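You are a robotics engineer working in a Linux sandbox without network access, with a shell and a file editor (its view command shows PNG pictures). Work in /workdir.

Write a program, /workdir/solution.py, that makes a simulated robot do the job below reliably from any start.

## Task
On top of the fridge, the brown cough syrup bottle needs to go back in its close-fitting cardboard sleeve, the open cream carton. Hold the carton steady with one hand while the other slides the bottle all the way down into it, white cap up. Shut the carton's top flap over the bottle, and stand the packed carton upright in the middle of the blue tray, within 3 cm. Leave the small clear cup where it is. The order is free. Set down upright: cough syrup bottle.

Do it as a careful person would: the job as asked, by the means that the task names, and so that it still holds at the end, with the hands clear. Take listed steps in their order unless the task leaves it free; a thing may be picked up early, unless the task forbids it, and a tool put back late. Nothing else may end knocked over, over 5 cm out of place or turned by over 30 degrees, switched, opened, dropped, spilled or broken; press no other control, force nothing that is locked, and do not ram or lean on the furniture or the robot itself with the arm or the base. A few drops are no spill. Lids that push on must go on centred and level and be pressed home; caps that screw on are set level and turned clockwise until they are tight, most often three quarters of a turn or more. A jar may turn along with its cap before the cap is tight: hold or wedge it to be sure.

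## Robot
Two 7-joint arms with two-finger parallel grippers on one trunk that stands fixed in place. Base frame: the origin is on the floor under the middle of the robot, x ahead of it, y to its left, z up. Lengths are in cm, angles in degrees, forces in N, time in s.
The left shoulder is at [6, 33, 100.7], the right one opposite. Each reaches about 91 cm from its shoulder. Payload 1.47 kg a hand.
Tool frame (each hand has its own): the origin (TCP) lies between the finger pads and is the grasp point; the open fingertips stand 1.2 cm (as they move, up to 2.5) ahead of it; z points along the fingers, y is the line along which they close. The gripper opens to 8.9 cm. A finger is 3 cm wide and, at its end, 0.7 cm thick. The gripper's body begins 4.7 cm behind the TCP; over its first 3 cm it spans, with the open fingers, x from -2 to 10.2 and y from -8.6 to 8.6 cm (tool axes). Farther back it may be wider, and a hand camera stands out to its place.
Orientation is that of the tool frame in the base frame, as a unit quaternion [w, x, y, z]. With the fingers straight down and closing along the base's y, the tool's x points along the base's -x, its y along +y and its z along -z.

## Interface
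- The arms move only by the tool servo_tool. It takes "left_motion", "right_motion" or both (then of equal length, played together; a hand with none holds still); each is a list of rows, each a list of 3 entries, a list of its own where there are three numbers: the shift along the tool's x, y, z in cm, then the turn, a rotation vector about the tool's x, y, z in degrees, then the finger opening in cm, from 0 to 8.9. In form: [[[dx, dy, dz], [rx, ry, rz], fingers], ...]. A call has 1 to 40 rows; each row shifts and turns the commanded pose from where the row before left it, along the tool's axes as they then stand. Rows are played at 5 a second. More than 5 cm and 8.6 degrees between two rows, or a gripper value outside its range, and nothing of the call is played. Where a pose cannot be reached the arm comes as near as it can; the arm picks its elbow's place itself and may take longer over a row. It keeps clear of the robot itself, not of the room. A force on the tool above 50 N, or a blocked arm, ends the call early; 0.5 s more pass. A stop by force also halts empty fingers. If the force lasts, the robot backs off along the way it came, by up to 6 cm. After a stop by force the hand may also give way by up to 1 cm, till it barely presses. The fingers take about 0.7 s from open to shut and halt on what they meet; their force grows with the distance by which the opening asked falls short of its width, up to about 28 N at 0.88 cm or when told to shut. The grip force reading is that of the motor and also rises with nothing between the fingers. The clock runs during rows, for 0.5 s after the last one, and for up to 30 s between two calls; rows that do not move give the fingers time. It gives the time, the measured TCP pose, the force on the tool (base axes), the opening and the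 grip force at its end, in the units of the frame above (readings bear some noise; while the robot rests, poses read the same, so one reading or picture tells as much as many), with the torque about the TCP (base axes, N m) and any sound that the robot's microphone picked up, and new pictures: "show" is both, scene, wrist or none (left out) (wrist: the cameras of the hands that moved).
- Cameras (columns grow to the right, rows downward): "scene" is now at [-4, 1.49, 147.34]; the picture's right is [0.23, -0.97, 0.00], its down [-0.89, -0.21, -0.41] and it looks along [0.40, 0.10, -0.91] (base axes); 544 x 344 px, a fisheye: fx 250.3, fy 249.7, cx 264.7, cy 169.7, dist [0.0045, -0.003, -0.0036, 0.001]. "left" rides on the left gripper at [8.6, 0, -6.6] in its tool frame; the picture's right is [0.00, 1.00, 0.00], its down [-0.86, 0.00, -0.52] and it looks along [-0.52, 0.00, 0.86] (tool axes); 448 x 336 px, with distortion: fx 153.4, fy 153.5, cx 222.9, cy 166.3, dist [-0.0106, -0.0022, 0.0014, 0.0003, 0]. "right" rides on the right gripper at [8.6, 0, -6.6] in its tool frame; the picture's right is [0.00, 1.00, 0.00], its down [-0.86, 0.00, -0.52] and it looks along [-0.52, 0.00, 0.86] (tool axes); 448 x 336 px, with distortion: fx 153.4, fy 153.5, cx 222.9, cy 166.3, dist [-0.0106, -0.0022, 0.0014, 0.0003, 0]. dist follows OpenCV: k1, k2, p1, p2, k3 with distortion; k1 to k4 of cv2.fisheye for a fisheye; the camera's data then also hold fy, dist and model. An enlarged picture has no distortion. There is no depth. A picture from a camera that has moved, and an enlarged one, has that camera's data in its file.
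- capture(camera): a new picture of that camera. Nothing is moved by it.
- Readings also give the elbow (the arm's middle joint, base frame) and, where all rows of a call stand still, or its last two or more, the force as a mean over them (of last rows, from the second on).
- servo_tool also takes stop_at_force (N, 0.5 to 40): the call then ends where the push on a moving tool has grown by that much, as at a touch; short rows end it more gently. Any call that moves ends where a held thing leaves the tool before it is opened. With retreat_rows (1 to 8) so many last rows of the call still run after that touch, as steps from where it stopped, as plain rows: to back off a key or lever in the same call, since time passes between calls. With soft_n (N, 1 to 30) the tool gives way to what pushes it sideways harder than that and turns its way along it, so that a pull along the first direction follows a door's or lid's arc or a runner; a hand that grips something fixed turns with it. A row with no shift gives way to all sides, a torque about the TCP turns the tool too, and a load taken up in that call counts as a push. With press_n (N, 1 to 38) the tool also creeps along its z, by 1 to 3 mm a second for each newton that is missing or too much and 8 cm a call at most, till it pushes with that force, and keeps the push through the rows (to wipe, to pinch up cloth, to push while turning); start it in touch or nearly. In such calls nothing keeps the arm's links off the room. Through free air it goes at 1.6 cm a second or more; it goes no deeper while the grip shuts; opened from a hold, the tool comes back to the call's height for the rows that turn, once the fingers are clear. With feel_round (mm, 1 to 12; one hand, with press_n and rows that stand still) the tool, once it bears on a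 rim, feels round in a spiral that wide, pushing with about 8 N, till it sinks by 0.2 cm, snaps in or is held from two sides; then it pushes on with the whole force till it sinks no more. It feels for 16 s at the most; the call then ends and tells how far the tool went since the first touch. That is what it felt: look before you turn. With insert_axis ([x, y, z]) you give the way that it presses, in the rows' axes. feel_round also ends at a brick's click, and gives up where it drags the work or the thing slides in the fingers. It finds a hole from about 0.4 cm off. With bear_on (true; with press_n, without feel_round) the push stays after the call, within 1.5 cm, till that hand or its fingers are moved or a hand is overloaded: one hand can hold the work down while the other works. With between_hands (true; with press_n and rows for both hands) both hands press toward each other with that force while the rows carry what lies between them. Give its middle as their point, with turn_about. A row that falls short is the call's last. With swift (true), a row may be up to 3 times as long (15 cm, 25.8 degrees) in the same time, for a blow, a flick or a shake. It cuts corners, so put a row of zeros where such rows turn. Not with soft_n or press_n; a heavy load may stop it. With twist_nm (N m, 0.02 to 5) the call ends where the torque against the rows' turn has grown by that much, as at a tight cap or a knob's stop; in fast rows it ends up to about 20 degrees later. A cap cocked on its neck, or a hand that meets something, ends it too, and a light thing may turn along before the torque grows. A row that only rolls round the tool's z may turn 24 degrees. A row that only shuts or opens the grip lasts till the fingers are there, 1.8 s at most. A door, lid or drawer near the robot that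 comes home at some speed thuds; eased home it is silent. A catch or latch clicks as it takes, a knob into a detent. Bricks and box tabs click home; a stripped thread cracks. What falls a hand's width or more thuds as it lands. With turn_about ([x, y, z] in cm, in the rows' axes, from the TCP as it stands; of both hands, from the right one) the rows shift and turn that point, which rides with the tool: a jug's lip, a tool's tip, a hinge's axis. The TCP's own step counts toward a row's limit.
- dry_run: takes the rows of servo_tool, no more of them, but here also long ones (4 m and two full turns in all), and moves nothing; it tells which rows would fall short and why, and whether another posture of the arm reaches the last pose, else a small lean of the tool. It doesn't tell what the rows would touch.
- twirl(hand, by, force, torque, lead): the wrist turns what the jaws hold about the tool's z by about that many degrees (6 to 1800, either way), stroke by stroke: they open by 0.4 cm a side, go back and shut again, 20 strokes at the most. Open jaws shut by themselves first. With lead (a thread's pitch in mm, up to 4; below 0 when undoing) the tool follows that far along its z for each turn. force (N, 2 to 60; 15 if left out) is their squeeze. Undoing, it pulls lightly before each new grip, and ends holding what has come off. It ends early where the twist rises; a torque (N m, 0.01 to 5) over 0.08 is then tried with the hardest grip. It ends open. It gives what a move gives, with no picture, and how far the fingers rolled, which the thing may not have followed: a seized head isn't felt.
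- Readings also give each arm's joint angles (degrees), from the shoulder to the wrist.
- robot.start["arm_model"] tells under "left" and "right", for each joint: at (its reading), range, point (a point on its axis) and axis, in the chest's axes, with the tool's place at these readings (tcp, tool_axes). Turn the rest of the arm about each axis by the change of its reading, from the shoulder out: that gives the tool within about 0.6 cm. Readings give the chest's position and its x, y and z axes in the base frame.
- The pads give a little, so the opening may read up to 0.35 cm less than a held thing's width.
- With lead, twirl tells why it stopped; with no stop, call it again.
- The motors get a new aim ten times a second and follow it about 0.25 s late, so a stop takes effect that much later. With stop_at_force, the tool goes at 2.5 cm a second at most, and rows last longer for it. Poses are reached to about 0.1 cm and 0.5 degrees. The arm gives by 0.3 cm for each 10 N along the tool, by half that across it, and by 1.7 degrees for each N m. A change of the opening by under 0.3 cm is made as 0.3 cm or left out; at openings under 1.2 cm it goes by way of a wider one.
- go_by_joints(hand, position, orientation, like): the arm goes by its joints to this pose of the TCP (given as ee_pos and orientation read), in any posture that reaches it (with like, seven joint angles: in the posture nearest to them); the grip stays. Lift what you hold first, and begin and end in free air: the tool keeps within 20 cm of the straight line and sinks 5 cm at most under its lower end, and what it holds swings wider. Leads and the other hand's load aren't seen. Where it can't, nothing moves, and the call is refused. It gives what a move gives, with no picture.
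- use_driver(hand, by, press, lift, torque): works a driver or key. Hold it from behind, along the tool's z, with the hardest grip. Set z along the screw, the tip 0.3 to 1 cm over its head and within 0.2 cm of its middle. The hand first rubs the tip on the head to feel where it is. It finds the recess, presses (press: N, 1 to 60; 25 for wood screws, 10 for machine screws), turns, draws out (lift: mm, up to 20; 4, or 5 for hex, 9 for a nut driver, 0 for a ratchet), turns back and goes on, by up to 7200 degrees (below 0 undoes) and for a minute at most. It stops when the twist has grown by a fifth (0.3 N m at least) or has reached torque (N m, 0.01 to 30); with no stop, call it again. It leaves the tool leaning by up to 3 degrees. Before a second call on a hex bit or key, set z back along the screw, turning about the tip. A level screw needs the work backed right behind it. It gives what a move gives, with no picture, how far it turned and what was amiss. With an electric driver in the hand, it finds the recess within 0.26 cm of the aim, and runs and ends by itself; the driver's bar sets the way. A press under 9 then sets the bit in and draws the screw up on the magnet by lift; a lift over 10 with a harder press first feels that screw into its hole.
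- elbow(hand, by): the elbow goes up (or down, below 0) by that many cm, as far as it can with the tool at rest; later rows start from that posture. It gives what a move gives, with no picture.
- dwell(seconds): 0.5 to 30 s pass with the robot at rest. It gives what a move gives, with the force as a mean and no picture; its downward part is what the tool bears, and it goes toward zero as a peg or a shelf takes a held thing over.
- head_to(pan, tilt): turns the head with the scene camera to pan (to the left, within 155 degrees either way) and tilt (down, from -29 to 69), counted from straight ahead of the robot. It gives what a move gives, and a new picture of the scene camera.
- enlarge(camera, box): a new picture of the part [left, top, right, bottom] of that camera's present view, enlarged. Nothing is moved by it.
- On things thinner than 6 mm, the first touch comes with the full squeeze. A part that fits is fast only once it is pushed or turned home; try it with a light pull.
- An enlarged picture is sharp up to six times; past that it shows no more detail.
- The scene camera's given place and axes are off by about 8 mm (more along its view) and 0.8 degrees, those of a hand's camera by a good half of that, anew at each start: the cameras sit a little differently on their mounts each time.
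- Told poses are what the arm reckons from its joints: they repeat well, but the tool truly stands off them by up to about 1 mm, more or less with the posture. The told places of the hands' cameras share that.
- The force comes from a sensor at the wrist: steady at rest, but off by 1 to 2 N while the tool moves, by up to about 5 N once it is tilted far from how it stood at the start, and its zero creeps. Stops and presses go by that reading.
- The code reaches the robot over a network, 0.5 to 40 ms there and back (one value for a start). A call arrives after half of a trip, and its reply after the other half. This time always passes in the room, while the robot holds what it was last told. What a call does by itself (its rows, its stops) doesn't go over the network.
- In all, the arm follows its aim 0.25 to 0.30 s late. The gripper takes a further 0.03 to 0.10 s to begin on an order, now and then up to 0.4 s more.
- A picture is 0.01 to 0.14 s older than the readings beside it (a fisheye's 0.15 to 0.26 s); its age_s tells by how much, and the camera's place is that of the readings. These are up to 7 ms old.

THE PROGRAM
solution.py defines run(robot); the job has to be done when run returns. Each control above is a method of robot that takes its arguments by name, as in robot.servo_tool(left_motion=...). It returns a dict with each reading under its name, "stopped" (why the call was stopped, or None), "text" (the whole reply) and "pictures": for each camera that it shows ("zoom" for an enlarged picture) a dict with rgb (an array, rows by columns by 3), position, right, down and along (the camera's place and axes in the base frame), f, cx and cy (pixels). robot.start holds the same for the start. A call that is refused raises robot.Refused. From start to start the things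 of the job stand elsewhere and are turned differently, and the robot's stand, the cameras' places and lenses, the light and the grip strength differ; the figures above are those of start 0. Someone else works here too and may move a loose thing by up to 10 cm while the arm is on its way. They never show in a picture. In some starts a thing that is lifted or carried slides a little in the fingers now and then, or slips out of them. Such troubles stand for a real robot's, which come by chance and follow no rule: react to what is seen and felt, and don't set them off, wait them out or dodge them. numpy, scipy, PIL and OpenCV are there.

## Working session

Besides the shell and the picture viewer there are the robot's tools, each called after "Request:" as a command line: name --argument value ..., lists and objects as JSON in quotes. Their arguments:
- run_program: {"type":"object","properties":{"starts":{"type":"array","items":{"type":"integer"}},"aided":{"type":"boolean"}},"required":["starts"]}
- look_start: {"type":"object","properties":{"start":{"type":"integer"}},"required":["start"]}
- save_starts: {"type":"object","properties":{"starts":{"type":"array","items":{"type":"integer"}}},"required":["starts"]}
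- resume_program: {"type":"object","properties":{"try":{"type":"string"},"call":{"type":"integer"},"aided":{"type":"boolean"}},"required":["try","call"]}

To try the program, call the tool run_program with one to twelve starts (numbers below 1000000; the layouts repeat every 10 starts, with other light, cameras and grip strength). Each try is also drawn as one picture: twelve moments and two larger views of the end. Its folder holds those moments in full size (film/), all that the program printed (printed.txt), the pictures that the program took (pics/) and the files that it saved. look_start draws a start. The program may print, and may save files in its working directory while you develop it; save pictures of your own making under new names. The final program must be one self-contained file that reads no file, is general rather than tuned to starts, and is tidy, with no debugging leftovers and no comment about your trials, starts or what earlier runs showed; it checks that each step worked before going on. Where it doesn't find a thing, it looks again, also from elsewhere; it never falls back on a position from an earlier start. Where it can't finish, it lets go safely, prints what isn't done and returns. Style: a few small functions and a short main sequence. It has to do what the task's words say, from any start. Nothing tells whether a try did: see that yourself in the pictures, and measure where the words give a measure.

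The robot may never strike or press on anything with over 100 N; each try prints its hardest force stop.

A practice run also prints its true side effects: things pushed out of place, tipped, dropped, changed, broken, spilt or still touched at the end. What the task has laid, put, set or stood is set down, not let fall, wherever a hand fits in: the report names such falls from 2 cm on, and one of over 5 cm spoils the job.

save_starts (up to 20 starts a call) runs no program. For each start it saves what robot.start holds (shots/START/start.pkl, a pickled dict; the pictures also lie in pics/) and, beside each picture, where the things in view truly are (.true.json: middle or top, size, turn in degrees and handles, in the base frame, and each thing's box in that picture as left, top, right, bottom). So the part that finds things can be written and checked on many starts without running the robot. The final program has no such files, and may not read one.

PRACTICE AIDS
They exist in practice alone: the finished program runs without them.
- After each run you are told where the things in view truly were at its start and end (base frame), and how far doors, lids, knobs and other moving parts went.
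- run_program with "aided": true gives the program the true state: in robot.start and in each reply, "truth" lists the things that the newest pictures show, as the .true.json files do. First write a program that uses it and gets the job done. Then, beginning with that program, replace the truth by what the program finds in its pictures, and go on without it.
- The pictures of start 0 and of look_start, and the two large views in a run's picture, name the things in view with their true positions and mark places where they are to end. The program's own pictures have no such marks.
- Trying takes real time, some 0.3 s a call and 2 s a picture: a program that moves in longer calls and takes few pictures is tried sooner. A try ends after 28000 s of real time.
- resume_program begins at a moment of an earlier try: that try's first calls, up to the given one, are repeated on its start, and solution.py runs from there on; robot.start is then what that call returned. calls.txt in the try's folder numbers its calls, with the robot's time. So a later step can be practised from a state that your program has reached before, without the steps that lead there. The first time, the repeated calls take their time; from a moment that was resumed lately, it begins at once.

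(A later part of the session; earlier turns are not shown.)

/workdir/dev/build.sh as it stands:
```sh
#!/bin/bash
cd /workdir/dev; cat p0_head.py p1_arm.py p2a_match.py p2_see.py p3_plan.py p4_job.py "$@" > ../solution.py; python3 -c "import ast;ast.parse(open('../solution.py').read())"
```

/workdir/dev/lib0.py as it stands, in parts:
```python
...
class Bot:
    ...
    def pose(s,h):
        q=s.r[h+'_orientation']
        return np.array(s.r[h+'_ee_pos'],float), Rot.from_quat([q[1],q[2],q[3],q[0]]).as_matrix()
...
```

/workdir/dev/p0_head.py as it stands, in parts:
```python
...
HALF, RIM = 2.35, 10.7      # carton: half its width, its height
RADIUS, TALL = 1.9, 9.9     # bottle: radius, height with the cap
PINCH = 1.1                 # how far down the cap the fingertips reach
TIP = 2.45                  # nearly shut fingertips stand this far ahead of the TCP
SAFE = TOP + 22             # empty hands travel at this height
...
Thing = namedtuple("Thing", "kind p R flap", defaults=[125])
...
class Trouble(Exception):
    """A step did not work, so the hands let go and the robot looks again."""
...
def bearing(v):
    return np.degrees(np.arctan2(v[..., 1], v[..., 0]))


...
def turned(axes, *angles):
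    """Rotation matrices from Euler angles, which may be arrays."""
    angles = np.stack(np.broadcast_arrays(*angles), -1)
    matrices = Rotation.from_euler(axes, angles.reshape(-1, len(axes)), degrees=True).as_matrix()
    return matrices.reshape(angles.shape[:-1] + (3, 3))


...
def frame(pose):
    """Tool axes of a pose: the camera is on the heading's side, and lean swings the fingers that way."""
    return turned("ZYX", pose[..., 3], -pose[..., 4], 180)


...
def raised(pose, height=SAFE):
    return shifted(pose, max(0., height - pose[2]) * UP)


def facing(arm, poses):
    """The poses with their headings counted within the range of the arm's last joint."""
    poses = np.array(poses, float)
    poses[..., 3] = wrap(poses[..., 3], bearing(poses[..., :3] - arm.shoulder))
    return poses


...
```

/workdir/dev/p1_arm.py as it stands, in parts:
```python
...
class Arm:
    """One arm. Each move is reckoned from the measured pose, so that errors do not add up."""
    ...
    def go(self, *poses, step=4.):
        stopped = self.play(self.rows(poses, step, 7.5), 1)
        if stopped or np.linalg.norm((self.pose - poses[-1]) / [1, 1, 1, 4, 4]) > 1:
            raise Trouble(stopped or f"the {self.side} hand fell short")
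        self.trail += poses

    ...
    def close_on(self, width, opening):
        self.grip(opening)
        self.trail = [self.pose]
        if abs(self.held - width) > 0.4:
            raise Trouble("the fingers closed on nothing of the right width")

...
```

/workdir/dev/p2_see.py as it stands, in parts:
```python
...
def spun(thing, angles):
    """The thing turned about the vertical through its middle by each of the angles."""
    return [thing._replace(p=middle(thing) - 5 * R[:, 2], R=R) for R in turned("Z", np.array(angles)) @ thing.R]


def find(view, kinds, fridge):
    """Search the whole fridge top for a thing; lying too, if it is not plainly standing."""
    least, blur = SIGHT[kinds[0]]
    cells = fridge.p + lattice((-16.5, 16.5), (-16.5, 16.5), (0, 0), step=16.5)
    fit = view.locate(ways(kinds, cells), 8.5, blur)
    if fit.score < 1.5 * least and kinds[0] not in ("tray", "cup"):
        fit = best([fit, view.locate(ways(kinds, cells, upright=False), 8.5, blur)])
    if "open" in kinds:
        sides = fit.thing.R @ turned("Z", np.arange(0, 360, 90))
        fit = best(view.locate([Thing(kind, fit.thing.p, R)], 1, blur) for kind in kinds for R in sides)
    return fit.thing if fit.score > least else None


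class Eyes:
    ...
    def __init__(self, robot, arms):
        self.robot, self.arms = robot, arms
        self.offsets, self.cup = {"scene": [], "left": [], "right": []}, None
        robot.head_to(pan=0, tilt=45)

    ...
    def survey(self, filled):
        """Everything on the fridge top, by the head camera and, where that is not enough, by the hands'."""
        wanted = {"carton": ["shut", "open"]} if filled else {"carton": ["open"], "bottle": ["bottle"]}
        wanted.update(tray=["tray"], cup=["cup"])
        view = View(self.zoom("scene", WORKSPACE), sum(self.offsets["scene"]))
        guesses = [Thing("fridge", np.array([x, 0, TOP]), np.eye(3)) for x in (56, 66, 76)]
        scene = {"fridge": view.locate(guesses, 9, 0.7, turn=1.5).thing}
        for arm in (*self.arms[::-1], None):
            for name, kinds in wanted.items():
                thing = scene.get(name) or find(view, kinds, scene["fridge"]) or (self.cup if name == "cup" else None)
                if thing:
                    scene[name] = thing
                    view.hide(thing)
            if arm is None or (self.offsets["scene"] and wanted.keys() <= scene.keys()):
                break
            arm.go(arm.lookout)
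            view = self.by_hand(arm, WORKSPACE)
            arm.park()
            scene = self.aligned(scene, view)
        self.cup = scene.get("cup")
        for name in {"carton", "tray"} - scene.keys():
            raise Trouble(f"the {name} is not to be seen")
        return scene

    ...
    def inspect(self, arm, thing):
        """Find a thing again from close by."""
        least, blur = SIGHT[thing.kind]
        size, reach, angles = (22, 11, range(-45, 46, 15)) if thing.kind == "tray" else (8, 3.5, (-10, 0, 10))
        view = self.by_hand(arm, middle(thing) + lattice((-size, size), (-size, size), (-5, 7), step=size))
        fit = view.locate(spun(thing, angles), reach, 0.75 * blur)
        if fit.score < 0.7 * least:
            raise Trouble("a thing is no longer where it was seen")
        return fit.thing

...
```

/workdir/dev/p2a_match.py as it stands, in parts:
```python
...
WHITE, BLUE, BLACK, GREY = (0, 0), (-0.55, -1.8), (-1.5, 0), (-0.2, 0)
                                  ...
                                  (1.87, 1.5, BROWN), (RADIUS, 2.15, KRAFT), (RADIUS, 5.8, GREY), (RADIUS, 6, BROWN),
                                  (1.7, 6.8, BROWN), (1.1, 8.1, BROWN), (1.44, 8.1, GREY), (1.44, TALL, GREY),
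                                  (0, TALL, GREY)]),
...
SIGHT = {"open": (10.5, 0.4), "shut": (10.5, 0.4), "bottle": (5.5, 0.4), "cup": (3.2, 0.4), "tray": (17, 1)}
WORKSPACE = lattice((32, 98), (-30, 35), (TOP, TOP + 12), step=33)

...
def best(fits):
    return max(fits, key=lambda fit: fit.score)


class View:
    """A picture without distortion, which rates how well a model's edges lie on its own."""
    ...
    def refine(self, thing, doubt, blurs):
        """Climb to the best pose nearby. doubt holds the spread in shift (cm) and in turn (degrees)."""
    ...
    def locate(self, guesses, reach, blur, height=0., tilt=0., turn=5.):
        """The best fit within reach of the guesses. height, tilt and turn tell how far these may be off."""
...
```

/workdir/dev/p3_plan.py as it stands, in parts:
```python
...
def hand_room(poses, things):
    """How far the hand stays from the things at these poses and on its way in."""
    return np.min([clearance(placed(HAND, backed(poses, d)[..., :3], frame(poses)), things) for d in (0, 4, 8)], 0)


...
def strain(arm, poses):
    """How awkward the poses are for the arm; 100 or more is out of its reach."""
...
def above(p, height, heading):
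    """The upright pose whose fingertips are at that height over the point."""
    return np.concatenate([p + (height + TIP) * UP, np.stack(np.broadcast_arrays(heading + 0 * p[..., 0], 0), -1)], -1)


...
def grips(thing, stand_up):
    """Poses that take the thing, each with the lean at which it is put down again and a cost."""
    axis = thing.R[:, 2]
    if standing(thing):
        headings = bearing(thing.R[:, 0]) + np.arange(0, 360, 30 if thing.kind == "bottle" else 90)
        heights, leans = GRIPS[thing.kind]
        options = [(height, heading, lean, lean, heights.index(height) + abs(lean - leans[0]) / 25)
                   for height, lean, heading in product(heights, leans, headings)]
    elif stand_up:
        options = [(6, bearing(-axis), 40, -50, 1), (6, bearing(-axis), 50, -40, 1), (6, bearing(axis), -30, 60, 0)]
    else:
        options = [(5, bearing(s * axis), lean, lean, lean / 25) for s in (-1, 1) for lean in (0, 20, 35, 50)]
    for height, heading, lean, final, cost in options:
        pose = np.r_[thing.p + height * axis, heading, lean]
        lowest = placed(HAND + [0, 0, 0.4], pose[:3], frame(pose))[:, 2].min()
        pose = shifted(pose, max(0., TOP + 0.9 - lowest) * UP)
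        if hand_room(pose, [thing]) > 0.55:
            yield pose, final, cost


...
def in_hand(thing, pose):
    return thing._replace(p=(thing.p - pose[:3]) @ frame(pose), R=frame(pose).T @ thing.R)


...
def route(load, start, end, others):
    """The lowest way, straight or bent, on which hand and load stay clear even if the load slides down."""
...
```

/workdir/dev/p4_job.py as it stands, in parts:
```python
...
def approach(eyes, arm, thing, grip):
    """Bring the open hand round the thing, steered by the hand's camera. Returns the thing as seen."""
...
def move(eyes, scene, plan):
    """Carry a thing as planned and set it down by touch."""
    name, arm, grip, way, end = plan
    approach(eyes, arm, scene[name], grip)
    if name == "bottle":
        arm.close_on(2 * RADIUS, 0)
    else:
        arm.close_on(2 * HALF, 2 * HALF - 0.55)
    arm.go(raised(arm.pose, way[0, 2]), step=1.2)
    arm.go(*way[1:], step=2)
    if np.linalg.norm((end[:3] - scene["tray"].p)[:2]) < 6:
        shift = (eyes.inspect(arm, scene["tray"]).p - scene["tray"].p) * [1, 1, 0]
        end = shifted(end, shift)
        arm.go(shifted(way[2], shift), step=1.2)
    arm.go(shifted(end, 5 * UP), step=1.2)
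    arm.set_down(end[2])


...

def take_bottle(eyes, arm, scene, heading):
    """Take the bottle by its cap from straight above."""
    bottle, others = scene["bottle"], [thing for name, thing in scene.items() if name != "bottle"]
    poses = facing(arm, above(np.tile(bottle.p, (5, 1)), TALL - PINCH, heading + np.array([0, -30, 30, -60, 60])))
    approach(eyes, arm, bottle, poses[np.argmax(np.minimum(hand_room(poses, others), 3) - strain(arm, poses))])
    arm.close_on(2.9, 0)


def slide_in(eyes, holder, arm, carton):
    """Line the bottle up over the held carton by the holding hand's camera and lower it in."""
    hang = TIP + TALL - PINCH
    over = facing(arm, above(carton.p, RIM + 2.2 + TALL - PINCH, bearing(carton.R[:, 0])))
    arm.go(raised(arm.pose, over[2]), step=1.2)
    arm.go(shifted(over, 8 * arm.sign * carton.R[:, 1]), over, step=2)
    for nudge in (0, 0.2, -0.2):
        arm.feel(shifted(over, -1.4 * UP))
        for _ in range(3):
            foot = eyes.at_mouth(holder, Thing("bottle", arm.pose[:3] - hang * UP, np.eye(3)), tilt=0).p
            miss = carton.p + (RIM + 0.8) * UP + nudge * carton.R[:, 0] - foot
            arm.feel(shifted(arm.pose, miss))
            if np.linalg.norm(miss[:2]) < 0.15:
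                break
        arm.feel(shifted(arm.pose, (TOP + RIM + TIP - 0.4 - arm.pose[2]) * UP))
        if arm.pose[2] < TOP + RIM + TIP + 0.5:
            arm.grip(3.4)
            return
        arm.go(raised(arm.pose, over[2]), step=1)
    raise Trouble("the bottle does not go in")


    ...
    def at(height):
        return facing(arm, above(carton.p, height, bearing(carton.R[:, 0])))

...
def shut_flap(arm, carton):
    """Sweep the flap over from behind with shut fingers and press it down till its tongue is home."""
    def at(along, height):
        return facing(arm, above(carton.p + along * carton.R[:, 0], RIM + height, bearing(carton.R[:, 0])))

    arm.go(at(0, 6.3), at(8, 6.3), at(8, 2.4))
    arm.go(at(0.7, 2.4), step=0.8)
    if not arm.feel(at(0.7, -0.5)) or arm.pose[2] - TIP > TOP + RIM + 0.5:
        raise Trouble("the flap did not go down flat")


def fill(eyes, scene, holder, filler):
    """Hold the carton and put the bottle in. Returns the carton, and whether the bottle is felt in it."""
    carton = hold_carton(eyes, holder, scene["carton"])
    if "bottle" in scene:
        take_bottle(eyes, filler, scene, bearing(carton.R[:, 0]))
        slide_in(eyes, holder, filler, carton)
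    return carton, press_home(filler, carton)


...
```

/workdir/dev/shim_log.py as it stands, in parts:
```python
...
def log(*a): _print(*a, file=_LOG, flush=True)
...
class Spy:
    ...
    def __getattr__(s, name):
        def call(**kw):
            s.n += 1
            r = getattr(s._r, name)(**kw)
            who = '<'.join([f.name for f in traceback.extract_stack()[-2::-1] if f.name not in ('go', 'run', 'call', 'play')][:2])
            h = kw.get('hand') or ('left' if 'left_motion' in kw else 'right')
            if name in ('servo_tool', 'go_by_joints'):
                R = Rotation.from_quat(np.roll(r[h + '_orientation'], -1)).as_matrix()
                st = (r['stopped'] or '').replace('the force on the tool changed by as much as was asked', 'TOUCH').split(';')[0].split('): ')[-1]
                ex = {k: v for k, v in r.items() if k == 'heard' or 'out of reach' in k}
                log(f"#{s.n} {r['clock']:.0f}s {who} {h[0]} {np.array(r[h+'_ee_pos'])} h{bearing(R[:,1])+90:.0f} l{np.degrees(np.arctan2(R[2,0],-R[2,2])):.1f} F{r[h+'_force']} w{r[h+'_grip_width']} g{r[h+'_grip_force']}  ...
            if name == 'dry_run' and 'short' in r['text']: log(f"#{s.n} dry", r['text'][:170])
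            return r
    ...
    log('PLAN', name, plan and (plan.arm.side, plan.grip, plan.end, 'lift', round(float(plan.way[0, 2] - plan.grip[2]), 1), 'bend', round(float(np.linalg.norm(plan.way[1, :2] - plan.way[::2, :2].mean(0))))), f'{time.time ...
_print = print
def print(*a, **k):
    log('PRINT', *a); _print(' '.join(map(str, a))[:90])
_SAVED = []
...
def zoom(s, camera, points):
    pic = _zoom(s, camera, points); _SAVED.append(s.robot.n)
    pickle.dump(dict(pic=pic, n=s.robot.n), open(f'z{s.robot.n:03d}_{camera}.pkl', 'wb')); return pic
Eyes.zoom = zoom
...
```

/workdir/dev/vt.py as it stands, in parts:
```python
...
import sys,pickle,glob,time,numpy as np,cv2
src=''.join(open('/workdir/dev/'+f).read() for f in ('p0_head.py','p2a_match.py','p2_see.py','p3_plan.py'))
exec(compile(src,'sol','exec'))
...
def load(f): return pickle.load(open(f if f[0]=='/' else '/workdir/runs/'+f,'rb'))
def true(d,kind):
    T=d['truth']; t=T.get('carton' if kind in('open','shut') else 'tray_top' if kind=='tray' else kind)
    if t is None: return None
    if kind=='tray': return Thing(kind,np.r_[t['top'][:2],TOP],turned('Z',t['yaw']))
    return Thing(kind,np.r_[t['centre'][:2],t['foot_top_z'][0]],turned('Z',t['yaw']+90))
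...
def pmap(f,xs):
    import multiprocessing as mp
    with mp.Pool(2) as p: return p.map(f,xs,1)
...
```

```bash
cd /workdir/dev; cat > sub.py <<'E'
def sub(f,*pairs):
    s=open(f).read()
    for a,b in pairs:
        if isinstance(a,tuple): i=s.index(a[0]); j=s.index(a[1],i); s=s[:i]+b+s[j:]
        else:
            assert a in s,(f,a)
            s=s.replace(a,b)
    open(f,'w').write(s)
E
python3 - <<'E'
from sub import sub
sub('p2_see.py',
('''def find(view''','''def hinged(view, carton, kinds, blur):
    """The carton's best fit with its hinge on each of its four sides, beginning with the supposed one."""
    flaps = [(kind, flap) for kind in kinds for flap in (FLAPS if kind == "open" else [0])]
    return [view.locate([Thing(kind, carton.p, R, flap) for kind, flap in flaps], 1, blur)
            for R in carton.R @ turned("Z", np.arange(0, 360, 90))]


def find(view'''),
(('        sides = fit.thing.R @','    return fit.thing if fit.score > least'),'''        fit = best(hinged(view, fit.thing, kinds, blur))
'''),
('self.offsets, self.cup = {"scene": [], "left": [], "right": []}, None','self.offsets, self.cup, self.carton = {"scene": [], "left": [], "right": []}, None, None'),
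('''turn=1.5).thing}
''','''turn=1.5).thing, "carton": self.carton}
'''),
)
sub('p2a_match.py',('WORKSPACE =','FLAPS = (125, 130, 135, 141, 150, 165, 108, 90)\nWORKSPACE ='))
E
python3 - <<'E'
import os; os.chdir('/workdir/dev')
from sub import sub
sub('p2_see.py',
('self.offsets, self.cup, self.carton = {"scene": [], "left": [], "right": []}, None, None','''self.offsets = {"scene": [], "left": [], "right": []}
        self.cup = None     # as last seen, for when it is hidden
        self.close_up = {}  # what a hand's camera has seen better than the head's'''),
('''turn=1.5).thing, "carton": self.carton}
''','''turn=1.5).thing, **self.close_up}
        self.close_up = {}
'''),
('''        if fit.score < 0.7 * least:
''','''        if thing.kind == "open":
            fit, *others = hinged(view, fit.thing, ["open"], 0.75 * blur)
            if best(others).score > max(fit.score + 3, least):
                self.close_up = {"carton": best(others).thing}
                raise Trouble("the flap is on another side than it seemed")
        if fit.score < 0.7 * least:
'''))
E
cat > t17.py <<'E'
from vt import *
# direction margins with free flap angle: head surveys and wrist inspects of old aided runs
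def one(f):
    d=load(f); head='survey' in f
    if d['truth']['carton']['tilt']>10: return None
    if not head and d['thing'][0]!='open': return None
    kind='shut' if head and d['packed'] else 'open'; t=true(d,kind)
    if head:
        v=View(d['pic']); blur=.4; t=v.locate(spun(t,(-10,0,10)),4,.4).thing
    else:
        v=View(d['pic']); fg=Thing('fingers',d['pose'][:3],frame(d['pose'])); o=fg.p-v.refine(fg,[.45]*3+[0]*3,[.4,.25,.12,.06]).thing.p; v=View(d['pic'],o); blur=.3
    t0=time.time()
    if kind=='shut':
        F=hinged(v,t,['open'],blur); G=hinged(v,t,['shut'],blur); H=best(hinged(v,t,['shut','open'],blur))
        return 'shut',best(G).score,best(F).score,H.thing.kind=='shut',0,time.time()-t0,f
    F=hinged(v,t,['open'],blur); e=F[0].thing
    return ('head' if head else f"wrist{round(d['pose'][4])}"),F[0].score,best(F[1:]).score,e.flap,np.linalg.norm((e.p-t.p)[:2]),time.time()-t0,f
R=[r for r in pmap(one,sorted(glob.glob('/workdir/runs/0[01][089]*/d*survey.pkl')+glob.glob('/workdir/runs/0[01][089]*/d*inspect.pkl'))) if r]
for k in sorted({r[0] for r in R}):
    r=[x for x in R if x[0]==k]; print(k,len(r),'margin',np.sort([x[1]-x[2] for x in r])[:6],'flaps',np.unique([x[3] for x in r],return_counts=True),'err',round(max(x[4] for x in r),2),'t',round(np.mean([x[5] for x in r]),1))
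E
timeout 560 python3 t17.py
```

```text
head 53 margin [1.46 1.99 2.45 3.34 3.68 3.91] flaps (array([108, 125, 130, 135, 141]), array([ 2, 36,  8,  5,  2])) err 0.05 t 0.7
shut 44 margin [3.45 3.48 4.06 4.56 4.71 5.  ] flaps (array([ True]), array([44])) err 0 t 1.5
wrist0 36 margin [0.44 2.46 2.88 3.18 3.35 5.06] flaps (array([125, 130, 135, 150, 165]), array([31,  2,  1,  1,  1])) err 0.45 t 0.7
wrist20 4 margin [3.4  3.89 6.03 6.14] flaps (array([125]), array([4])) err 0.09 t 0.7
wrist65 4 margin [6.63 7.03 7.86 7.98] flaps (array([125]), array([4])) err 0.17 t 0.7
wrist70 46 margin [12.24 12.85 13.09 13.19 13.27 13.49] flaps (array([108, 125, 130, 135, 141, 150, 165]), array([ 7, 13, 10, 10,  3,  1,  2])) err 0.46 t 0.8
```

```bash
cd /workdir/dev; python3 - <<'E'
from sub import sub
sub('p4_job.py',
(('def take_bottle','    for nudge in'),'''def fetch_bottle(eyes, arm, scene, carton):
    """Take the bottle by its cap, carry it low to the carton's side and only there lift it over the rim."""
    bottle, others = scene["bottle"], {name: thing for name, thing in scene.items() if name != "bottle"}
    heading = bearing(carton.R[:, 0])
    poses = facing(arm, above(np.tile(bottle.p, (5, 1)), TALL - PINCH, heading + np.array([0, -30, 30, -60, 60])))
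    grip = poses[np.argmax(np.minimum(hand_room(poses, others.values()), 3) - strain(arm, poses))]
    beside = facing(arm, above(carton.p + carton.R @ [1, 10 * arm.sign, 0], TALL - PINCH, heading))
    over = facing(arm, above(carton.p, TALL - PINCH + RIM + 2.2, heading))
    way = route(in_hand(bottle, grip), grip, beside, others)
    if way is None or way[0, 2] > over[2]:
        way = np.array([raised(grip, over[2])])
    approach(eyes, arm, bottle, grip)
    arm.close_on(2.9, 0)
    arm.go(raised(arm.pose, way[0, 2]), step=1.2)
    arm.go(*way[1:], raised(beside, over[2]), over, step=1.6)


def slide_in(eyes, holder, arm, carton):
    """Line the bottle up over the held carton by the holding hand's camera and lower it in."""
    over, hang = arm.pose, TIP + TALL - PINCH
'''),
('take_bottle(eyes, filler, scene, bearing(carton.R[:, 0]))','fetch_bottle(eyes, filler, scene, carton)'),
('arm.go(at(0, 6.3), at(8, 6.3), at(8, 2.4))\n    arm.go(at(0.7, 2.4), step=0.8)','arm.go(at(0, 6.3), at(8.8, 6.3), at(8.8, 0.8))\n    arm.go(at(6.7, 2.4), at(0.7, 2.4), step=0.8)'),
)
sub('p3_plan.py',
('''        options = [(5, bearing(s * axis), lean, lean, lean / 25) for s in (-1, 1) for lean in (0, 20, 35, 50)]
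''','''        options = [(height, bearing(s * axis), lean, lean, lean / 25 + abs(height - 5))
                   for height, lean in ((5, 0), (5, 20), (5, 35), (5, 50), (0.5, 0), (9.6, 0)) for s in (-1, 1)]
'''))
sub('p4_job.py',
('''    approach(eyes, arm, scene[name], grip)
    if name == "bottle":
        arm.close_on(2 * RADIUS, 0)
''','''    approach(eyes, arm, scene[name], grip)
    if name == "bottle":
        arm.close_on(2 * (CAP if (grip[:3] - scene[name].p) @ scene[name].R[:, 2] > 9 else RADIUS), 0)
'''),('arm.close_on(2.9, 0)','arm.close_on(2 * CAP, 0)'))
sub('p0_head.py',('RADIUS, TALL = 1.9, 9.9     # bottle: radius, height with the cap\n','RADIUS, TALL = 1.9, 9.9     # bottle: radius, height with the cap\nCAP = 1.44                  # radius of the cap\n'))
sub('p2a_match.py',('(1.44, 8.1, GREY), (1.44, TALL, GREY)','(CAP, 8.1, GREY), (CAP, TALL, GREY)'))
E
cat > shim_drop.py <<'E'


# ======== dev stress: let go on purpose in mid-carry
_rng = np.random.default_rng(); _DROPS = [0]; _P = dict(open=.12, bottle=.3, fetch=.45, shut=.2); _MAX = 2
_STATE = dict(phase=None)
_play = Arm.play
def play(s, rows, pause, **o):
    ph = _STATE['phase']; who = [f.name for f in traceback.extract_stack()]
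    if ph and s.held > 1 and len(rows) > 3 and not o and 'let_go' not in who and 'approach' not in who and _DROPS[0] < _MAX and _rng.random() < _P[ph]:
        _DROPS[0] += 1; k = int(_rng.integers(2, len(rows) - 1)); wide = min(s.held + 1.2, 8.9)
        rows = rows[:k] + [[r[0], r[1], wide] for r in rows[k:k + 2]]
        _play(s, rows, 3); print('DROP', ph, s.pose.round(0)); return 'test drop'
    return _play(s, rows, pause, **o)
Arm.play = play
_move = move
def move(eyes, scene, plan):
    _STATE['phase'] = scene[plan.name].kind
    try: _move(eyes, scene, plan)
    finally: _STATE['phase'] = None
_fetch = fetch_bottle
def fetch_bottle(*a):
    _STATE['phase'] = 'fetch'
    try: _fetch(*a)
    finally: _STATE['phase'] = None
E
python3 - <<'E'
import os; os.chdir('/workdir/dev')
from sub import sub
sub('shim_log.py',('''            who = '<'.join''','''            if name == 'enlarge' and r.get('truth'): s.truth = r['truth']
            who = '<'.join'''),
("dict(pic=pic, n=s.robot.n)","dict(pic=pic, n=s.robot.n, truth=s.robot.truth)"),
("s.n = 0","s.n = 0; s.truth = None"),
("""    log('PRINT', *a); _print(' '.join(map(str, a))[:90])""","""    log('PRINT', *a); t = ' '.join(map(str, a)).replace('Looking again', '?').split('hand): ')[-1][:48]
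    if t not in _SAID[-1:] and 'test drop' not in t: _print(t)
    _SAID.append(t)"""),("_print = print\n","_print = print; _SAID = []\n"))
E
./build.sh shim_log.py shim_drop.py; python3 offline.py | cut -c1-12 | tr '\n' ' '
```

```text
0 True ['c:r 1 True ['c:l 2 True ['b:l 3 True ['c:r 4 True ['b:l 5 True ['c:r 6 True ['c:r 7 True ['b:l 8 True ['c:r 9 True ['b:l 
```

Request:
run_program --starts '[0,1,2,3,4,5,6,7,8,9]' --aided true

```text
start 0: the program ran to its end; ended at 1141 s after 608 calls; force stops 0; side effects: cough bottle/cap on the floor; cough bottle broken; spilled 52 ml or g; cough bottle/cap was pushed out of place; cough bottle/cap was dropped, not set down; something was spilt; picture: runs/013_start0/film.png
truly, at the start (base frame, cm): cough syrup bottle middle [47.6, 24.0, 89.8], turned 179.0 degrees; opened cough syrup carton middle [64.6, -22.9, 90.3], turned 29.0 degrees; opened cough syrup carton top [64.6, -22.9, 85.3], turned 29.0 degrees; cough syrup carton flap middle [62.8, -19.6, 97.6], turned to 125.0 degrees (shut 0.0, open 170.0); blue stock tray top [63.4, 0.6, 85.3], turned -33.0 degrees; lid middle [47.6, 24.0, 94.2], turned 179.0 degrees; dosing cup middle [55.0, 26.8, 87.1], turned -180.0 degrees; blue stock tray middle [63.4, 0.6, 87.5], turned -33.0 degrees
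truly, at the end (base frame, cm): cough syrup bottle middle [-876.9, 4088.8, -6000.1], turned -99.0 degrees; opened cough syrup carton middle [48.4, 10.1, 90.3], turned -58.0 degrees; opened cough syrup carton top [48.4, 10.1, 85.3], turned -58.0 degrees; cough syrup carton flap middle [51.6, 12.2, 97.6], turned to 127.9 degrees (shut 0.0, open 170.0); blue stock tray top [63.4, 0.6, 85.3], turned -33.0 degrees; dosing cup middle [55.0, 26.8, 87.1], turned -180.0 degrees
truly, parts that move: cough syrup carton flap turns from 0 (shut) to 170 (open) degrees: 125 at the start, 125 to 127.9 on the way, 127.9 at the end; top supply chest drawer slides from 0 (shut) to 445 (open) mm: 0 at the start, 0 to 0 on the way, 0 at the end
DROP fetch [ 48.  10. 109.  30.  -0.]
?: a thing is no longer where it was seen
Not done: the bottle is not in the carton.

start 1: the program ran to its end; ended at 323 s after 191 calls; force stops 0; side effects: none; picture: runs/013_start1/film.png
truly, at the start (base frame, cm): cough syrup bottle middle [51.7, 18.2, 89.8], turned -138.0 degrees; opened cough syrup carton middle [48.6, 5.4, 90.3], turned 96.0 degrees; opened cough syrup carton top [48.6, 5.4, 85.3], turned 96.0 degrees; cough syrup carton flap middle [44.9, 5.0, 97.6], turned to 125.0 degrees (shut 0.0, open 170.0); blue stock tray top [72.7, 16.5, 85.3], turned -74.0 degrees; lid middle [51.7, 18.2, 94.2], turned -138.0 degrees; dosing cup middle [50.0, 26.0, 87.1], turned -180.0 degrees
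truly, at the end (base frame, cm): opened cough syrup carton middle [72.7, 16.5, 90.7], turned -13.0 degrees; opened cough syrup carton top [72.7, 16.5, 85.7], turned -13.0 degrees; cough syrup carton flap middle [72.7, 16.5, 96.2], turned to -0.0 degrees (shut 0.0, open 170.0); blue stock tray top [72.7, 16.5, 85.3], turned -74.0 degrees; dosing cup middle [50.0, 26.0, 87.1], turned -180.0 degrees
truly, parts that move: cough syrup carton flap turns from 0 (shut) to 170 (open) degrees: 125 at the start, -0 to 126.6 on the way, -0 at the end; light switch rocker turns from -7 (shut) to 7 (open) degrees: 7 at the start, 7 to 7 on the way, 7 at the end; door lever turns from 0 (shut) to 40 (open) degrees: -0 at the start, -0 to -0 on the way, -0 at the end
DROP open [49.  5. 99.  6.  0.]
?: nothing to stand the load on
DROP fetch [ 52.  18. 101.  41.   0.]
Done: the packed carton stands in the middle of

start 2: the program ran to its end; ended at 503 s after 309 calls; force stops 0; side effects: none; picture: runs/013_start2/film.png
truly, at the start (base frame, cm): cough syrup bottle middle [62.3, 7.9, 89.8], turned -168.0 degrees; opened cough syrup carton middle [40.6, -19.8, 90.3], turned -159.0 degrees; opened cough syrup carton top [40.6, -19.8, 85.3], turned -159.0 degrees; cough syrup carton flap middle [42.0, -23.3, 97.6], turned to 125.0 degrees (shut 0.0, open 170.0); blue stock tray top [74.4, -16.8, 85.3], turned -87.0 degrees; lid middle [62.3, 7.9, 94.2], turned -168.0 degrees; dosing cup middle [50.0, 7.4, 87.1], turned -180.0 degrees
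truly, at the end (base frame, cm): cough syrup bottle middle [74.5, -16.7, 90.6], turned -115.0 degrees; opened cough syrup carton middle [74.5, -16.8, 90.7], turned -77.0 degrees; opened cough syrup carton top [74.5, -16.8, 85.7], turned -77.0 degrees; cough syrup carton flap middle [74.5, -16.8, 96.2], turned to -0.0 degrees (shut 0.0, open 170.0); blue stock tray top [74.4, -16.8, 85.3], turned -87.0 degrees
truly, parts that move: cough syrup carton flap turns from 0 (shut) to 170 (open) degrees: 125 at the start, -0 to 126.9 on the way, -0 at the end; light switch rocker turns from -7 (shut) to 7 (open) degrees: 7 at the start, 7 to 7 on the way, 7 at the end
DROP bottle [ 60.  14.  96. -25.   0.]
DROP bottle [ 63.   5.  95. -36.  -0.]
?: the bottle does not go in
Done: the packed carton stands in the middle of

start 3: the program ran to its end; ended at 902 s after 447 calls; force stops 0; side effects: carton c tipped; carton c was dropped, not set down; opened cough syrup carton was let fall 14 cm into its place; picture: runs/013_start3/film.png
truly, at the start (base frame, cm): cough syrup bottle middle [63.3, 26.4, 89.8], turned 177.0 degrees; opened cough syrup carton middle [57.4, -12.3, 90.3], turned -63.0 degrees; opened cough syrup carton top [57.4, -12.3, 85.3], turned -63.0 degrees; cough syrup carton flap middle [60.7, -10.5, 97.6], turned to 125.0 degrees (shut 0.0, open 170.0); blue stock tray top [75.4, 6.9, 85.3], turned 70.0 degrees
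truly, at the end (base frame, cm): opened cough syrup carton middle [51.1, -10.7, 87.3], turned 160.0 degrees; opened cough syrup carton top [54.5, -14.4, 87.3], turned 160.0 degrees; cough syrup carton flap middle [47.4, -6.6, 87.3], turned to 0.0 degrees (shut 0.0, open 170.0); blue stock tray top [75.4, 6.9, 85.3], turned 70.0 degrees
truly, parts that move: cough syrup carton flap turns from 0 (shut) to 170 (open) degrees: 125 at the start, -0 to 125.6 on the way, 0 at the end; light switch rocker turns from -7 (shut) to 7 (open) degrees: 7 at the start, 7 to 7 on the way, 7 at the end
DROP shut [ 75.   7.  98. -20.  35.]
?: the flap is on another side than it seemed
the held thing left the tool; the commanded pose
DROP shut [ 51.  -8. 104. 130. -30.]
?: a thing is no longer where it was seen
the held thing left the tool; the commanded pose
?: a thing is no longer where it was seen
Not done: the shut carton does not stand in the

start 4: the program ran to its end; ended at 297 s after 176 calls; force stops 0; side effects: none; picture: runs/013_start4/film.png
truly, at the start (base frame, cm): cough syrup bottle middle [50.5, -0.2, 89.8], turned -32.0 degrees; opened cough syrup carton middle [61.6, -22.0, 90.3], turned 92.0 degrees; opened cough syrup carton top [61.6, -22.0, 85.3], turned 92.0 degrees; cough syrup carton flap middle [57.9, -22.1, 97.6], turned to 125.0 degrees (shut 0.0, open 170.0); blue stock tray top [83.4, 9.2, 85.3], turned -166.0 degrees; lid middle [50.5, -0.2, 94.2], turned -32.0 degrees; dosing cup middle [62.9, 22.0, 87.1], turned -180.0 degrees
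truly, at the end (base frame, cm): opened cough syrup carton middle [83.6, 9.4, 90.7], turned -17.0 degrees; opened cough syrup carton top [83.6, 9.3, 85.7], turned -17.0 degrees; cough syrup carton flap middle [83.6, 9.4, 96.2], turned to -0.0 degrees (shut 0.0, open 170.0); blue stock tray top [83.4, 9.2, 85.3], turned -166.0 degrees
truly, parts that move: cough syrup carton flap turns from 0 (shut) to 170 (open) degrees: 125 at the start, -0 to 125.5 on the way, -0 at the end; top supply chest drawer slides from 0 (shut) to 445 (open) mm: 0 at the start, 0 to 0 on the way, 0 at the end; light switch rocker turns from -7 (shut) to 7 (open) degrees: 7 at the start, 7 to 7 on the way, 7 at the end; door lever turns from 0 (shut) to 40 (open) degrees: -0 at the start, -0 to -0 on the way, -0 at the end
DROP bottle [ 51.  -0.  96. -30.  -1.]
DROP bottle [ 51.  -0.  95. -29.  -0.]
Done: the packed carton stands in the middle of

start 5: the program ran to its end; ended at 411 s after 231 calls; force stops 0; side effects: none; picture: runs/013_start5/film.png
truly, at the start (base frame, cm): cough syrup bottle middle [61.0, 20.9, 89.8], turned 6.0 degrees; opened cough syrup carton middle [42.2, -16.6, 90.3], turned 155.0 degrees; opened cough syrup carton top [42.2, -16.6, 85.3], turned 155.0 degrees; cough syrup carton flap middle [40.6, -20.0, 97.6], turned to 125.0 degrees (shut 0.0, open 170.0); blue stock tray top [61.9, -8.3, 85.3], turned -11.0 degrees; lid middle [61.0, 20.9, 94.2], turned 6.0 degrees; dosing cup middle [51.9, 22.0, 87.1], turned -180.0 degrees; blue stock tray middle [61.9, -8.3, 87.5], turned -11.0 degrees
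truly, at the end (base frame, cm): cough syrup bottle middle [62.1, -8.3, 90.6], turned 176.0 degrees; opened cough syrup carton middle [62.1, -8.3, 90.7], turned -67.0 degrees; opened cough syrup carton top [62.1, -8.3, 85.7], turned -67.0 degrees; cough syrup carton flap middle [62.1, -8.3, 96.2], turned to -0.0 degrees (shut 0.0, open 170.0); blue stock tray top [61.9, -8.3, 85.3], turned -11.0 degrees; dosing cup middle [51.9, 22.0, 87.1], turned -180.0 degrees
truly, parts that move: cough syrup carton flap turns from 0 (shut) to 170 (open) degrees: 125 at the start, -0 to 126 on the way, -0 at the end; light switch rocker turns from -7 (shut) to 7 (open) degrees: 7 at the start, 7 to 7 on the way, 7 at the end; door lever turns from 0 (shut) to 40 (open) degrees: -0 at the start, -0 to -0 on the way, -0 at the end
DROP fetch [ 61.  21. 107. -17.  -0.]
DROP fetch [ 61.  21. 105. -18.   0.]
Done: the packed carton stands in the middle of

start 6: the program ran to its end; ended at 419 s after 235 calls; force stops 0; side effects: none; picture: runs/013_start6/film.png
truly, at the start (base frame, cm): cough syrup bottle middle [47.8, 25.4, 89.8], turned 146.0 degrees; opened cough syrup carton middle [52.8, -10.0, 90.3], turned -89.0 degrees; opened cough syrup carton top [52.8, -10.0, 85.3], turned -89.0 degrees; cough syrup carton flap middle [56.6, -9.9, 97.6], turned to 125.0 degrees (shut 0.0, open 170.0); blue stock tray top [72.8, -2.4, 85.3], turned 1.0 degrees; lid middle [47.8, 25.4, 94.2], turned 146.0 degrees; dosing cup middle [50.0, 16.4, 87.1], turned -180.0 degrees
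truly, at the end (base frame, cm): cough syrup bottle middle [72.7, -2.5, 90.6], turned 153.0 degrees; opened cough syrup carton middle [72.9, -2.5, 90.7], turned -66.0 degrees; opened cough syrup carton top [72.9, -2.5, 85.7], turned -66.0 degrees; cough syrup carton flap middle [72.9, -2.5, 96.2], turned to -0.0 degrees (shut 0.0, open 170.0); blue stock tray top [72.8, -2.4, 85.3], turned 1.0 degrees; dosing cup middle [50.0, 16.4, 87.1], turned -180.0 degrees
truly, parts that move: cough syrup carton flap turns from 0 (shut) to 170 (open) degrees: 125 at the start, -0 to 126.1 on the way, -0 at the end; light switch rocker turns from -7 (shut) to 7 (open) degrees: 7 at the start, 7 to 7 on the way, 7 at the end
DROP fetch [ 48.  25. 104. -17.  -0.]
DROP fetch [ 47.   6. 109.  43.  -0.]
Done: the packed carton stands in the middle of

start 7: the program ran to its end; ended at 367 s after 209 calls; force stops 0; side effects: none; picture: runs/013_start7/film.png
truly, at the start (base frame, cm): cough syrup bottle middle [49.2, -2.7, 89.8], turned -83.0 degrees; opened cough syrup carton middle [70.7, -17.9, 90.3], turned 27.0 degrees; opened cough syrup carton top [70.7, -17.9, 85.3], turned 27.0 degrees; cough syrup carton flap middle [69.0, -14.5, 97.6], turned to 125.0 degrees (shut 0.0, open 170.0); blue stock tray top [80.4, 2.0, 85.3], turned -180.0 degrees; lid middle [49.2, -2.7, 94.2], turned -83.0 degrees; dosing cup middle [63.4, 22.0, 87.1], turned -180.0 degrees
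truly, at the end (base frame, cm): opened cough syrup carton middle [80.8, 2.0, 90.7], turned -23.0 degrees; opened cough syrup carton top [80.8, 2.0, 85.7], turned -23.0 degrees; cough syrup carton flap middle [80.8, 2.0, 96.2], turned to -0.0 degrees (shut 0.0, open 170.0); blue stock tray top [80.4, 2.0, 85.3], turned -180.0 degrees
truly, parts that move: cough syrup carton flap turns from 0 (shut) to 170 (open) degrees: 125 at the start, -0 to 126 on the way, -0 at the end; top supply chest drawer slides from 0 (shut) to 445 (open) mm: 0 at the start, 0 to 0 on the way, 0 at the end; light switch rocker turns from -7 (shut) to 7 (open) degrees: 7 at the start, 7 to 7 on the way, 7 at the end
DROP fetch [ 50.  23. 100.   7.   0.]
DROP fetch [ 50.  23. 100.   8.   0.]
Done: the packed carton stands in the middle of

start 8: the program ran to its end; ended at 302 s after 172 calls; force stops 0; side effects: cough bottle/cap was dropped, not set down; picture: runs/013_start8/film.png
truly, at the start (base frame, cm): cough syrup bottle middle [45.1, 13.5, 89.8], turned -114.0 degrees; opened cough syrup carton middle [49.6, -13.8, 90.3], turned 126.0 degrees; opened cough syrup carton top [49.6, -13.8, 85.3], turned 126.0 degrees; cough syrup carton flap middle [46.6, -16.0, 97.6], turned to 125.0 degrees (shut 0.0, open 170.0); blue stock tray top [76.4, 3.1, 85.3], turned 86.0 degrees; lid middle [45.1, 13.5, 94.2], turned -114.0 degrees; dosing cup middle [55.0, 7.8, 87.1], turned -180.0 degrees
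truly, at the end (base frame, cm): opened cough syrup carton middle [76.6, 2.9, 90.7], turned -23.0 degrees; opened cough syrup carton top [76.6, 2.9, 85.7], turned -23.0 degrees; cough syrup carton flap middle [76.6, 2.9, 96.2], turned to -0.0 degrees (shut 0.0, open 170.0); blue stock tray top [76.4, 3.1, 85.3], turned 86.0 degrees
truly, parts that move: cough syrup carton flap turns from 0 (shut) to 170 (open) degrees: 125 at the start, -0 to 125.9 on the way, -0 at the end; light switch rocker turns from -7 (shut) to 7 (open) degrees: 7 at the start, 7 to 7 on the way, 7 at the end
DROP fetch [ 52.  -1. 109.  46.   0.]
Done: the packed carton stands in the middle of

start 9: the program ran to its end; ended at 339 s after 194 calls; force stops 0; side effects: none; picture: runs/013_start9/film.png
truly, at the start (base frame, cm): cough syrup bottle middle [83.7, 21.2, 89.8], turned -129.0 degrees; opened cough syrup carton middle [65.6, 10.9, 90.3], turned 54.0 degrees; opened cough syrup carton top [65.6, 10.9, 85.3], turned 54.0 degrees; cough syrup carton flap middle [62.6, 13.1, 97.6], turned to 125.0 degrees (shut 0.0, open 170.0); blue stock tray top [81.4, -2.9, 85.3], turned -176.0 degrees; blue stock tray middle [81.4, -2.9, 87.5], turned -176.0 degrees; dosing cup middle [66.2, 22.0, 87.1], turned -180.0 degrees
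truly, at the end (base frame, cm): cough syrup bottle middle [81.5, -3.0, 90.6], turned -74.0 degrees; opened cough syrup carton middle [81.5, -2.9, 90.7], turned -68.0 degrees; opened cough syrup carton top [81.5, -2.9, 85.7], turned -68.0 degrees; cough syrup carton flap middle [81.5, -3.0, 96.2], turned to -0.0 degrees (shut 0.0, open 170.0); blue stock tray top [81.4, -2.9, 85.3], turned -176.0 degrees
truly, parts that move: cough syrup carton flap turns from 0 (shut) to 170 (open) degrees: 125 at the start, -0 to 125.8 on the way, -0 at the end; light switch rocker turns from -7 (shut) to 7 (open) degrees: 7 at the start, 7 to 7 on the way, 7 at the end; door lever turns from 0 (shut) to 40 (open) degrees: -0 at the start, -0 to -0 on the way, -0 at the end
DROP bottle [ 68.  22. 102. -20.  50.]
DROP bottle [ 56.  23.  96. -11.  50.]
the held thing left the tool; the commanded pose
Done: the packed carton stands in the middle of
```

```bash
cd /workdir/dev; grep -n -A70 'DROP shut' ../runs/013_start3/log.txt | grep -vE 'park|survey fridge|find (tray|cup)' | cut -c1-175 | head -90
```

```text
149:PRINT DROP shut [ 75.   7.  98. -20.  35.]
150-PRINT Looking again: test drop
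156-   z120 find open(69.6,10.8,-106) -1.3 
157-   z120 find shut(72.0,10.1,-21 LYING) 4.9 
158-   z120 hinged open(72.0,10.1,-21 LYING) 6.3 
159-   z120 hinged shut(72.0,10.1,-21 LYING) 4.1 
160-   z120 hinged open(72.0,10.1,-20 LYING) 0.3 
161-   z120 hinged open(72.0,10.1,-21 LYING) 2.1 
164-#121 208s survey<survey l [ 41.96  32.96 117.05] h-38 l58.1 F[-0.2, -0.3, 0.2] w7.64 g0.1 j[17, -58, -26, 147, 22, 44, -54]  
168-   z123 aligned tray(75.0,6.8,70) 28.7 
169-   z123 aligned cup(69.5,27.0,8) 7.8 
170-   z123 find open(49.9,-10.1,89) 2.4 
171-   z123 find shut(69.6,6.4,-20 LYING) 9.1 
172-   z123 hinged shut(69.6,6.4,-20 LYING) 7.8 
173-   z123 hinged open(68.7,6.8,-19 LYING) 8.8 
174-   z123 hinged open(69.6,6.4,-20 LYING) 6.7 
175-   z123 hinged open(69.6,6.4,-20 LYING) 2.7 
176-#127 223s survey<survey r [ 42.05 -33.01 116.91] h38 l57.8 F[0.5, 0.0, 0.6] w7.64 g0.0 j[17, -58, -26, 147, 22, 44, -54]  
180-   z129 aligned tray(74.6,7.5,70) 16.8 
181-   z129 aligned cup(64.4,26.0,10) 1.6 
182-   z129 find open(50.3,-18.1,-176) 0.6 
183-   z129 find shut(66.8,9.8,160 LYING) 16.2 
184-   z129 hinged open(66.8,9.9,163 LYING) 17.3 
185-   z129 hinged open(66.7,9.9,160 LYING) 16.7 
186-   z129 hinged open(66.8,9.9,163 LYING) 8.3 
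187-   z129 hinged open(66.8,9.9,163 LYING) 13.1 
188-SCENE fridge(72.1,5.7,1) tray(75.7,6.7,71) cup(68.9,27.1,-2) open(66.8,9.9,163 LYING) {'scene': array([-0.46, -0.6 ,  0.  ]), 'left': array([ 0.41,  0.09, -0.41]), 'right'
189-PLAN carton None 0.0s
190-PLAN carton None 0.0s
191-PLAN carton ('left', array([ 66.77,   9.88,  88.67, -16.85,  20.  ]), array([ 51.7 ,  -8.81,  88.67, -50.  ,  20.  ]), 'lift', 11.0, 'bend', 0) 4.0s
192-#134 239s approach<move l [ 64.01  10.54 107.15] h-17 l19.9 F[0.0, -0.4, 0.1] w7.64 g0.0 j[7, 13, 16, 90, -7, 57, 9]  
193-   z136 inspect open(67.0,9.1,158 LYING) 12.4 
194-   z136 hinged open(67.1,9.1,158 LYING) 12.4 
195-   z136 hinged open(67.1,9.1,158 LYING) 15.9 
196-   z136 hinged open(67.2,9.1,159 LYING) 11.8 
197-   z136 hinged open(67.0,9.1,158 LYING) 15.6 
198-PRINT Looking again: the flap is on another side than it seemed
205-SCENE fridge(72.1,5.7,1) open(67.1,9.1,158 LYING) tray(75.8,6.7,71) cup(68.9,27.1,-2) {'scene': array([-0.46, -0.6 ,  0.  ]), 'left': array([ 0.41,  0.09, -0.41]), 'right'
206-#142 dry right hand would fall short: row 8, 9 (row 8: the arm is stretched; short by 5.8 cm and 35.0 degrees; another posture of the arm reaches the last pose)
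207-#143 dry right hand would fall short: row 8, 9 (row 8: the arm is stretched; short by 4.7 cm and 32.0 degrees; another posture of the arm reaches the last pose)
208-PLAN carton None 3.7s
209-#144 dry right hand would fall short: row 8, 9 (row 8: the arm is stretched; short by 4.5 cm and 38.0 degrees; another posture of the arm reaches the last pose)
210-#145 dry right hand would fall short: row 8, 9 (row 8: the arm is stretched; short by 4.8 cm and 39.0 degrees; another posture of the arm reaches the last pose)
211-PLAN carton None 2.2s
212-PLAN carton ('left', array([ 67.09,   9.12,  88.67, -21.64,  20.  ]), array([ 51.73,  -8.81,  88.67, -50.  ,  20.  ]), 'lift', 11.0, 'bend', 0) 0.9s
213-#147 251s approach<move l [ 64.65  10.2  107.1 ] h-21 l20.0 F[-0.1, -0.4, -0.2] w7.64 g0.0 j[8, 15, 16, 89, -6, 57, 3]  
214-   z149 inspect open(67.0,9.2,159 LYING) 19.1 
215-   z149 hinged open(66.9,9.3,158 LYING) 15.2 
216-   z149 hinged open(66.4,9.4,158 LYING) 14.2 
217-   z149 hinged open(67.0,9.2,158 LYING) 15.8 
218-   z149 hinged open(67.1,9.2,159 LYING) 14.0 
219-#150 258s feel<approach l [64.23 10.3  96.11] h-22 l20.1 F[0.0, -0.3, 0.1] w7.64 g0.0 j[8, 17, 15, 104, -6, 40, 4]  
--
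317:PRINT DROP shut [ 51.  -8. 104. 130. -30.]
318-PRINT Looking again: test drop
324-   z222 find open(78.5,31.6,-178) 0.9 
325-   z222 find shut(50.3,-10.3,129 LYING) 18.6 
326-   z222 hinged shut(50.3,-10.3,129 LYING) 17.5 
327-   z222 hinged open(50.5,-10.5,131 LYING) 3.6 
328-   z222 hinged shut(50.3,-10.3,129 LYING) 15.6 
329-   z222 hinged open(50.3,-10.2,129 LYING) 9.8 
332-SCENE fridge(72.1,5.6,1) shut(50.3,-10.3,129 LYING) tray(75.2,6.7,71) cup(68.9,27.1,-2) {'scene': array([-0.27, -0.31,  0.  ]), 'left': array([ 0.39,  0.1 , -0.4 ]), 'righ
333-PLAN carton ('right', array([ 49.66,  -9.48,  88.73, 128.91, -30.  ]), array([73.95,  5.99, 91.3 , 29.83, 60.  ]), 'lift', 16.5, 'bend', 0) 4.1s
334-#224 402s approach<move r [ 47.2   -6.36 106.92] h128 l-30.2 F[0.3, -0.2, 0.1] w7.64 g0.2 j[24, 3, 23, 100, -31, 83, -75]  
335-   z226 inspect shut(51.5,-9.1,128 LYING) 20.9 
336-#227 408s feel<approach r [48.49 -5.21 95.62] h128 l-29.9 F[-0.1, -0.1, 0.0] w7.64 g0.0 j[24, 11, 23, 109, -36, 70, -66]  
337-   z229 inspect shut(51.6,-9.0,128 LYING) 21.8 
338-#230 410s feel<approach r [49.62 -6.38 92.67] h127 l-29.8 F[-0.5, -0.2, -0.1] w7.64 g0.0 j[23, 13, 21, 112, -38, 66, -64]  
339-   z232 inspect shut(51.7,-8.9,128 LYING) 22.9 
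340-#233 413s feel<approach r [51.1  -8.15 88.73] h128 l-30.2 F[-0.2, -0.2, 0.2] w7.64 g0.0 j[22, 16, 20, 115, -42, 60, -63]  
341-#234 415s grip<close_on r [51.1  -8.15 88.75] h128 l-30.2 F[-0.4, -0.2, 0.1] w4.68 g14.7 j[22, 16, 20, 115, -42, 60, -63]  
342-#235 418s move<move r [ 51.11  -8.08 105.26] h128 l-30.2 F[-0.3, -0.2, -1.4] w4.68 g15.0 j[22, 7, 21, 99, -33, 79, -77]  
343-#236 423s move<move r [ 74.     5.95 107.72] h30 l59.9 F[-0.1, 0.0, -1.2] w4.6 g13.6 j[33, 31, -3, 88, 7, 2, -6]  
344-   z238 inspect tray(75.1,6.9,71) 2.5 
345-PRINT Looking again: a thing is no longer where it was seen
347-#240 436s feel<set_down r [51.05 -8.11 89.95] h128 l-30.1 F[0.0, -0.2, -1.2] w4.6 g13.1 j[20, 15, 23, 113, -42, 62, -64] TOUCH 
348-#241 438s feel<set_down r [51.01 -8.04 89.57] h128 l-30.7 F[-0.5, -0.1, -1.8] w4.6 g13.1 j[20, 15, 22, 114, -42, 61, -62] TOUCH 
349-#242 439s grip<let_go r [51.01 -8.02 89.68] h128 l-30.3 F[0.2, -0.2, -0.1] w7.64 g0.0 j[20, 15, 22, 114, -42, 62, -63]  
355-   z248 find shut(83.5,-10.0,179) 0.6 
356-   z248 find shut(50.4,-10.6,129 LYING) 17.7 
357-   z248 hinged shut(50.4,-10.6,129 LYING) 18.5 
358-   z248 hinged open(50.6,-10.9,130 LYING) 4.6 
359-   z248 hinged shut(50.5,-10.6,128 LYING) 15.6 
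360-   z248 hinged shut(50.5,-10.6,128 LYING) 8.9 
363-SCENE fridge(72.0,5.6,1) shut(50.4,-10.6,129 LYING) tray(75.7,6.7,71) cup(68.9,27.1,-1) {'scene': array([-0.27, -0.31,  0.  ]), 'left': array([ 0.39,  0.1 , -0.4 ]), 'righ
364-PLAN carton ('right', array([ 49.79,  -9.8 ,  88.73, 128.67, -30.  ]), array([74.5 ,  6.01, 91.3 , 29.65, 60.  ]), 'lift', 16.5, 'bend', 0) 5.0s
365-#250 460s approach<move r [ 47.27  -6.53 107.11] h129 l-29.8 F[-0.3, -0.5, -0.1] w7.64 g0.1 j[24, 3, 23, 101, -31, 83, -76]  
366-   z252 inspect shut(51.8,-9.4,128 LYING) 21.8 
367-#253 466s feel<approach r [48.71 -5.55 95.63] h128 l-29.8 F[-0.9, -0.2, 0.1] w7.64 g0.0 j[24, 11, 23, 110, -36, 70, -66]  
368-   z255 inspect shut(51.8,-9.3,127 LYING) 21.0 
```

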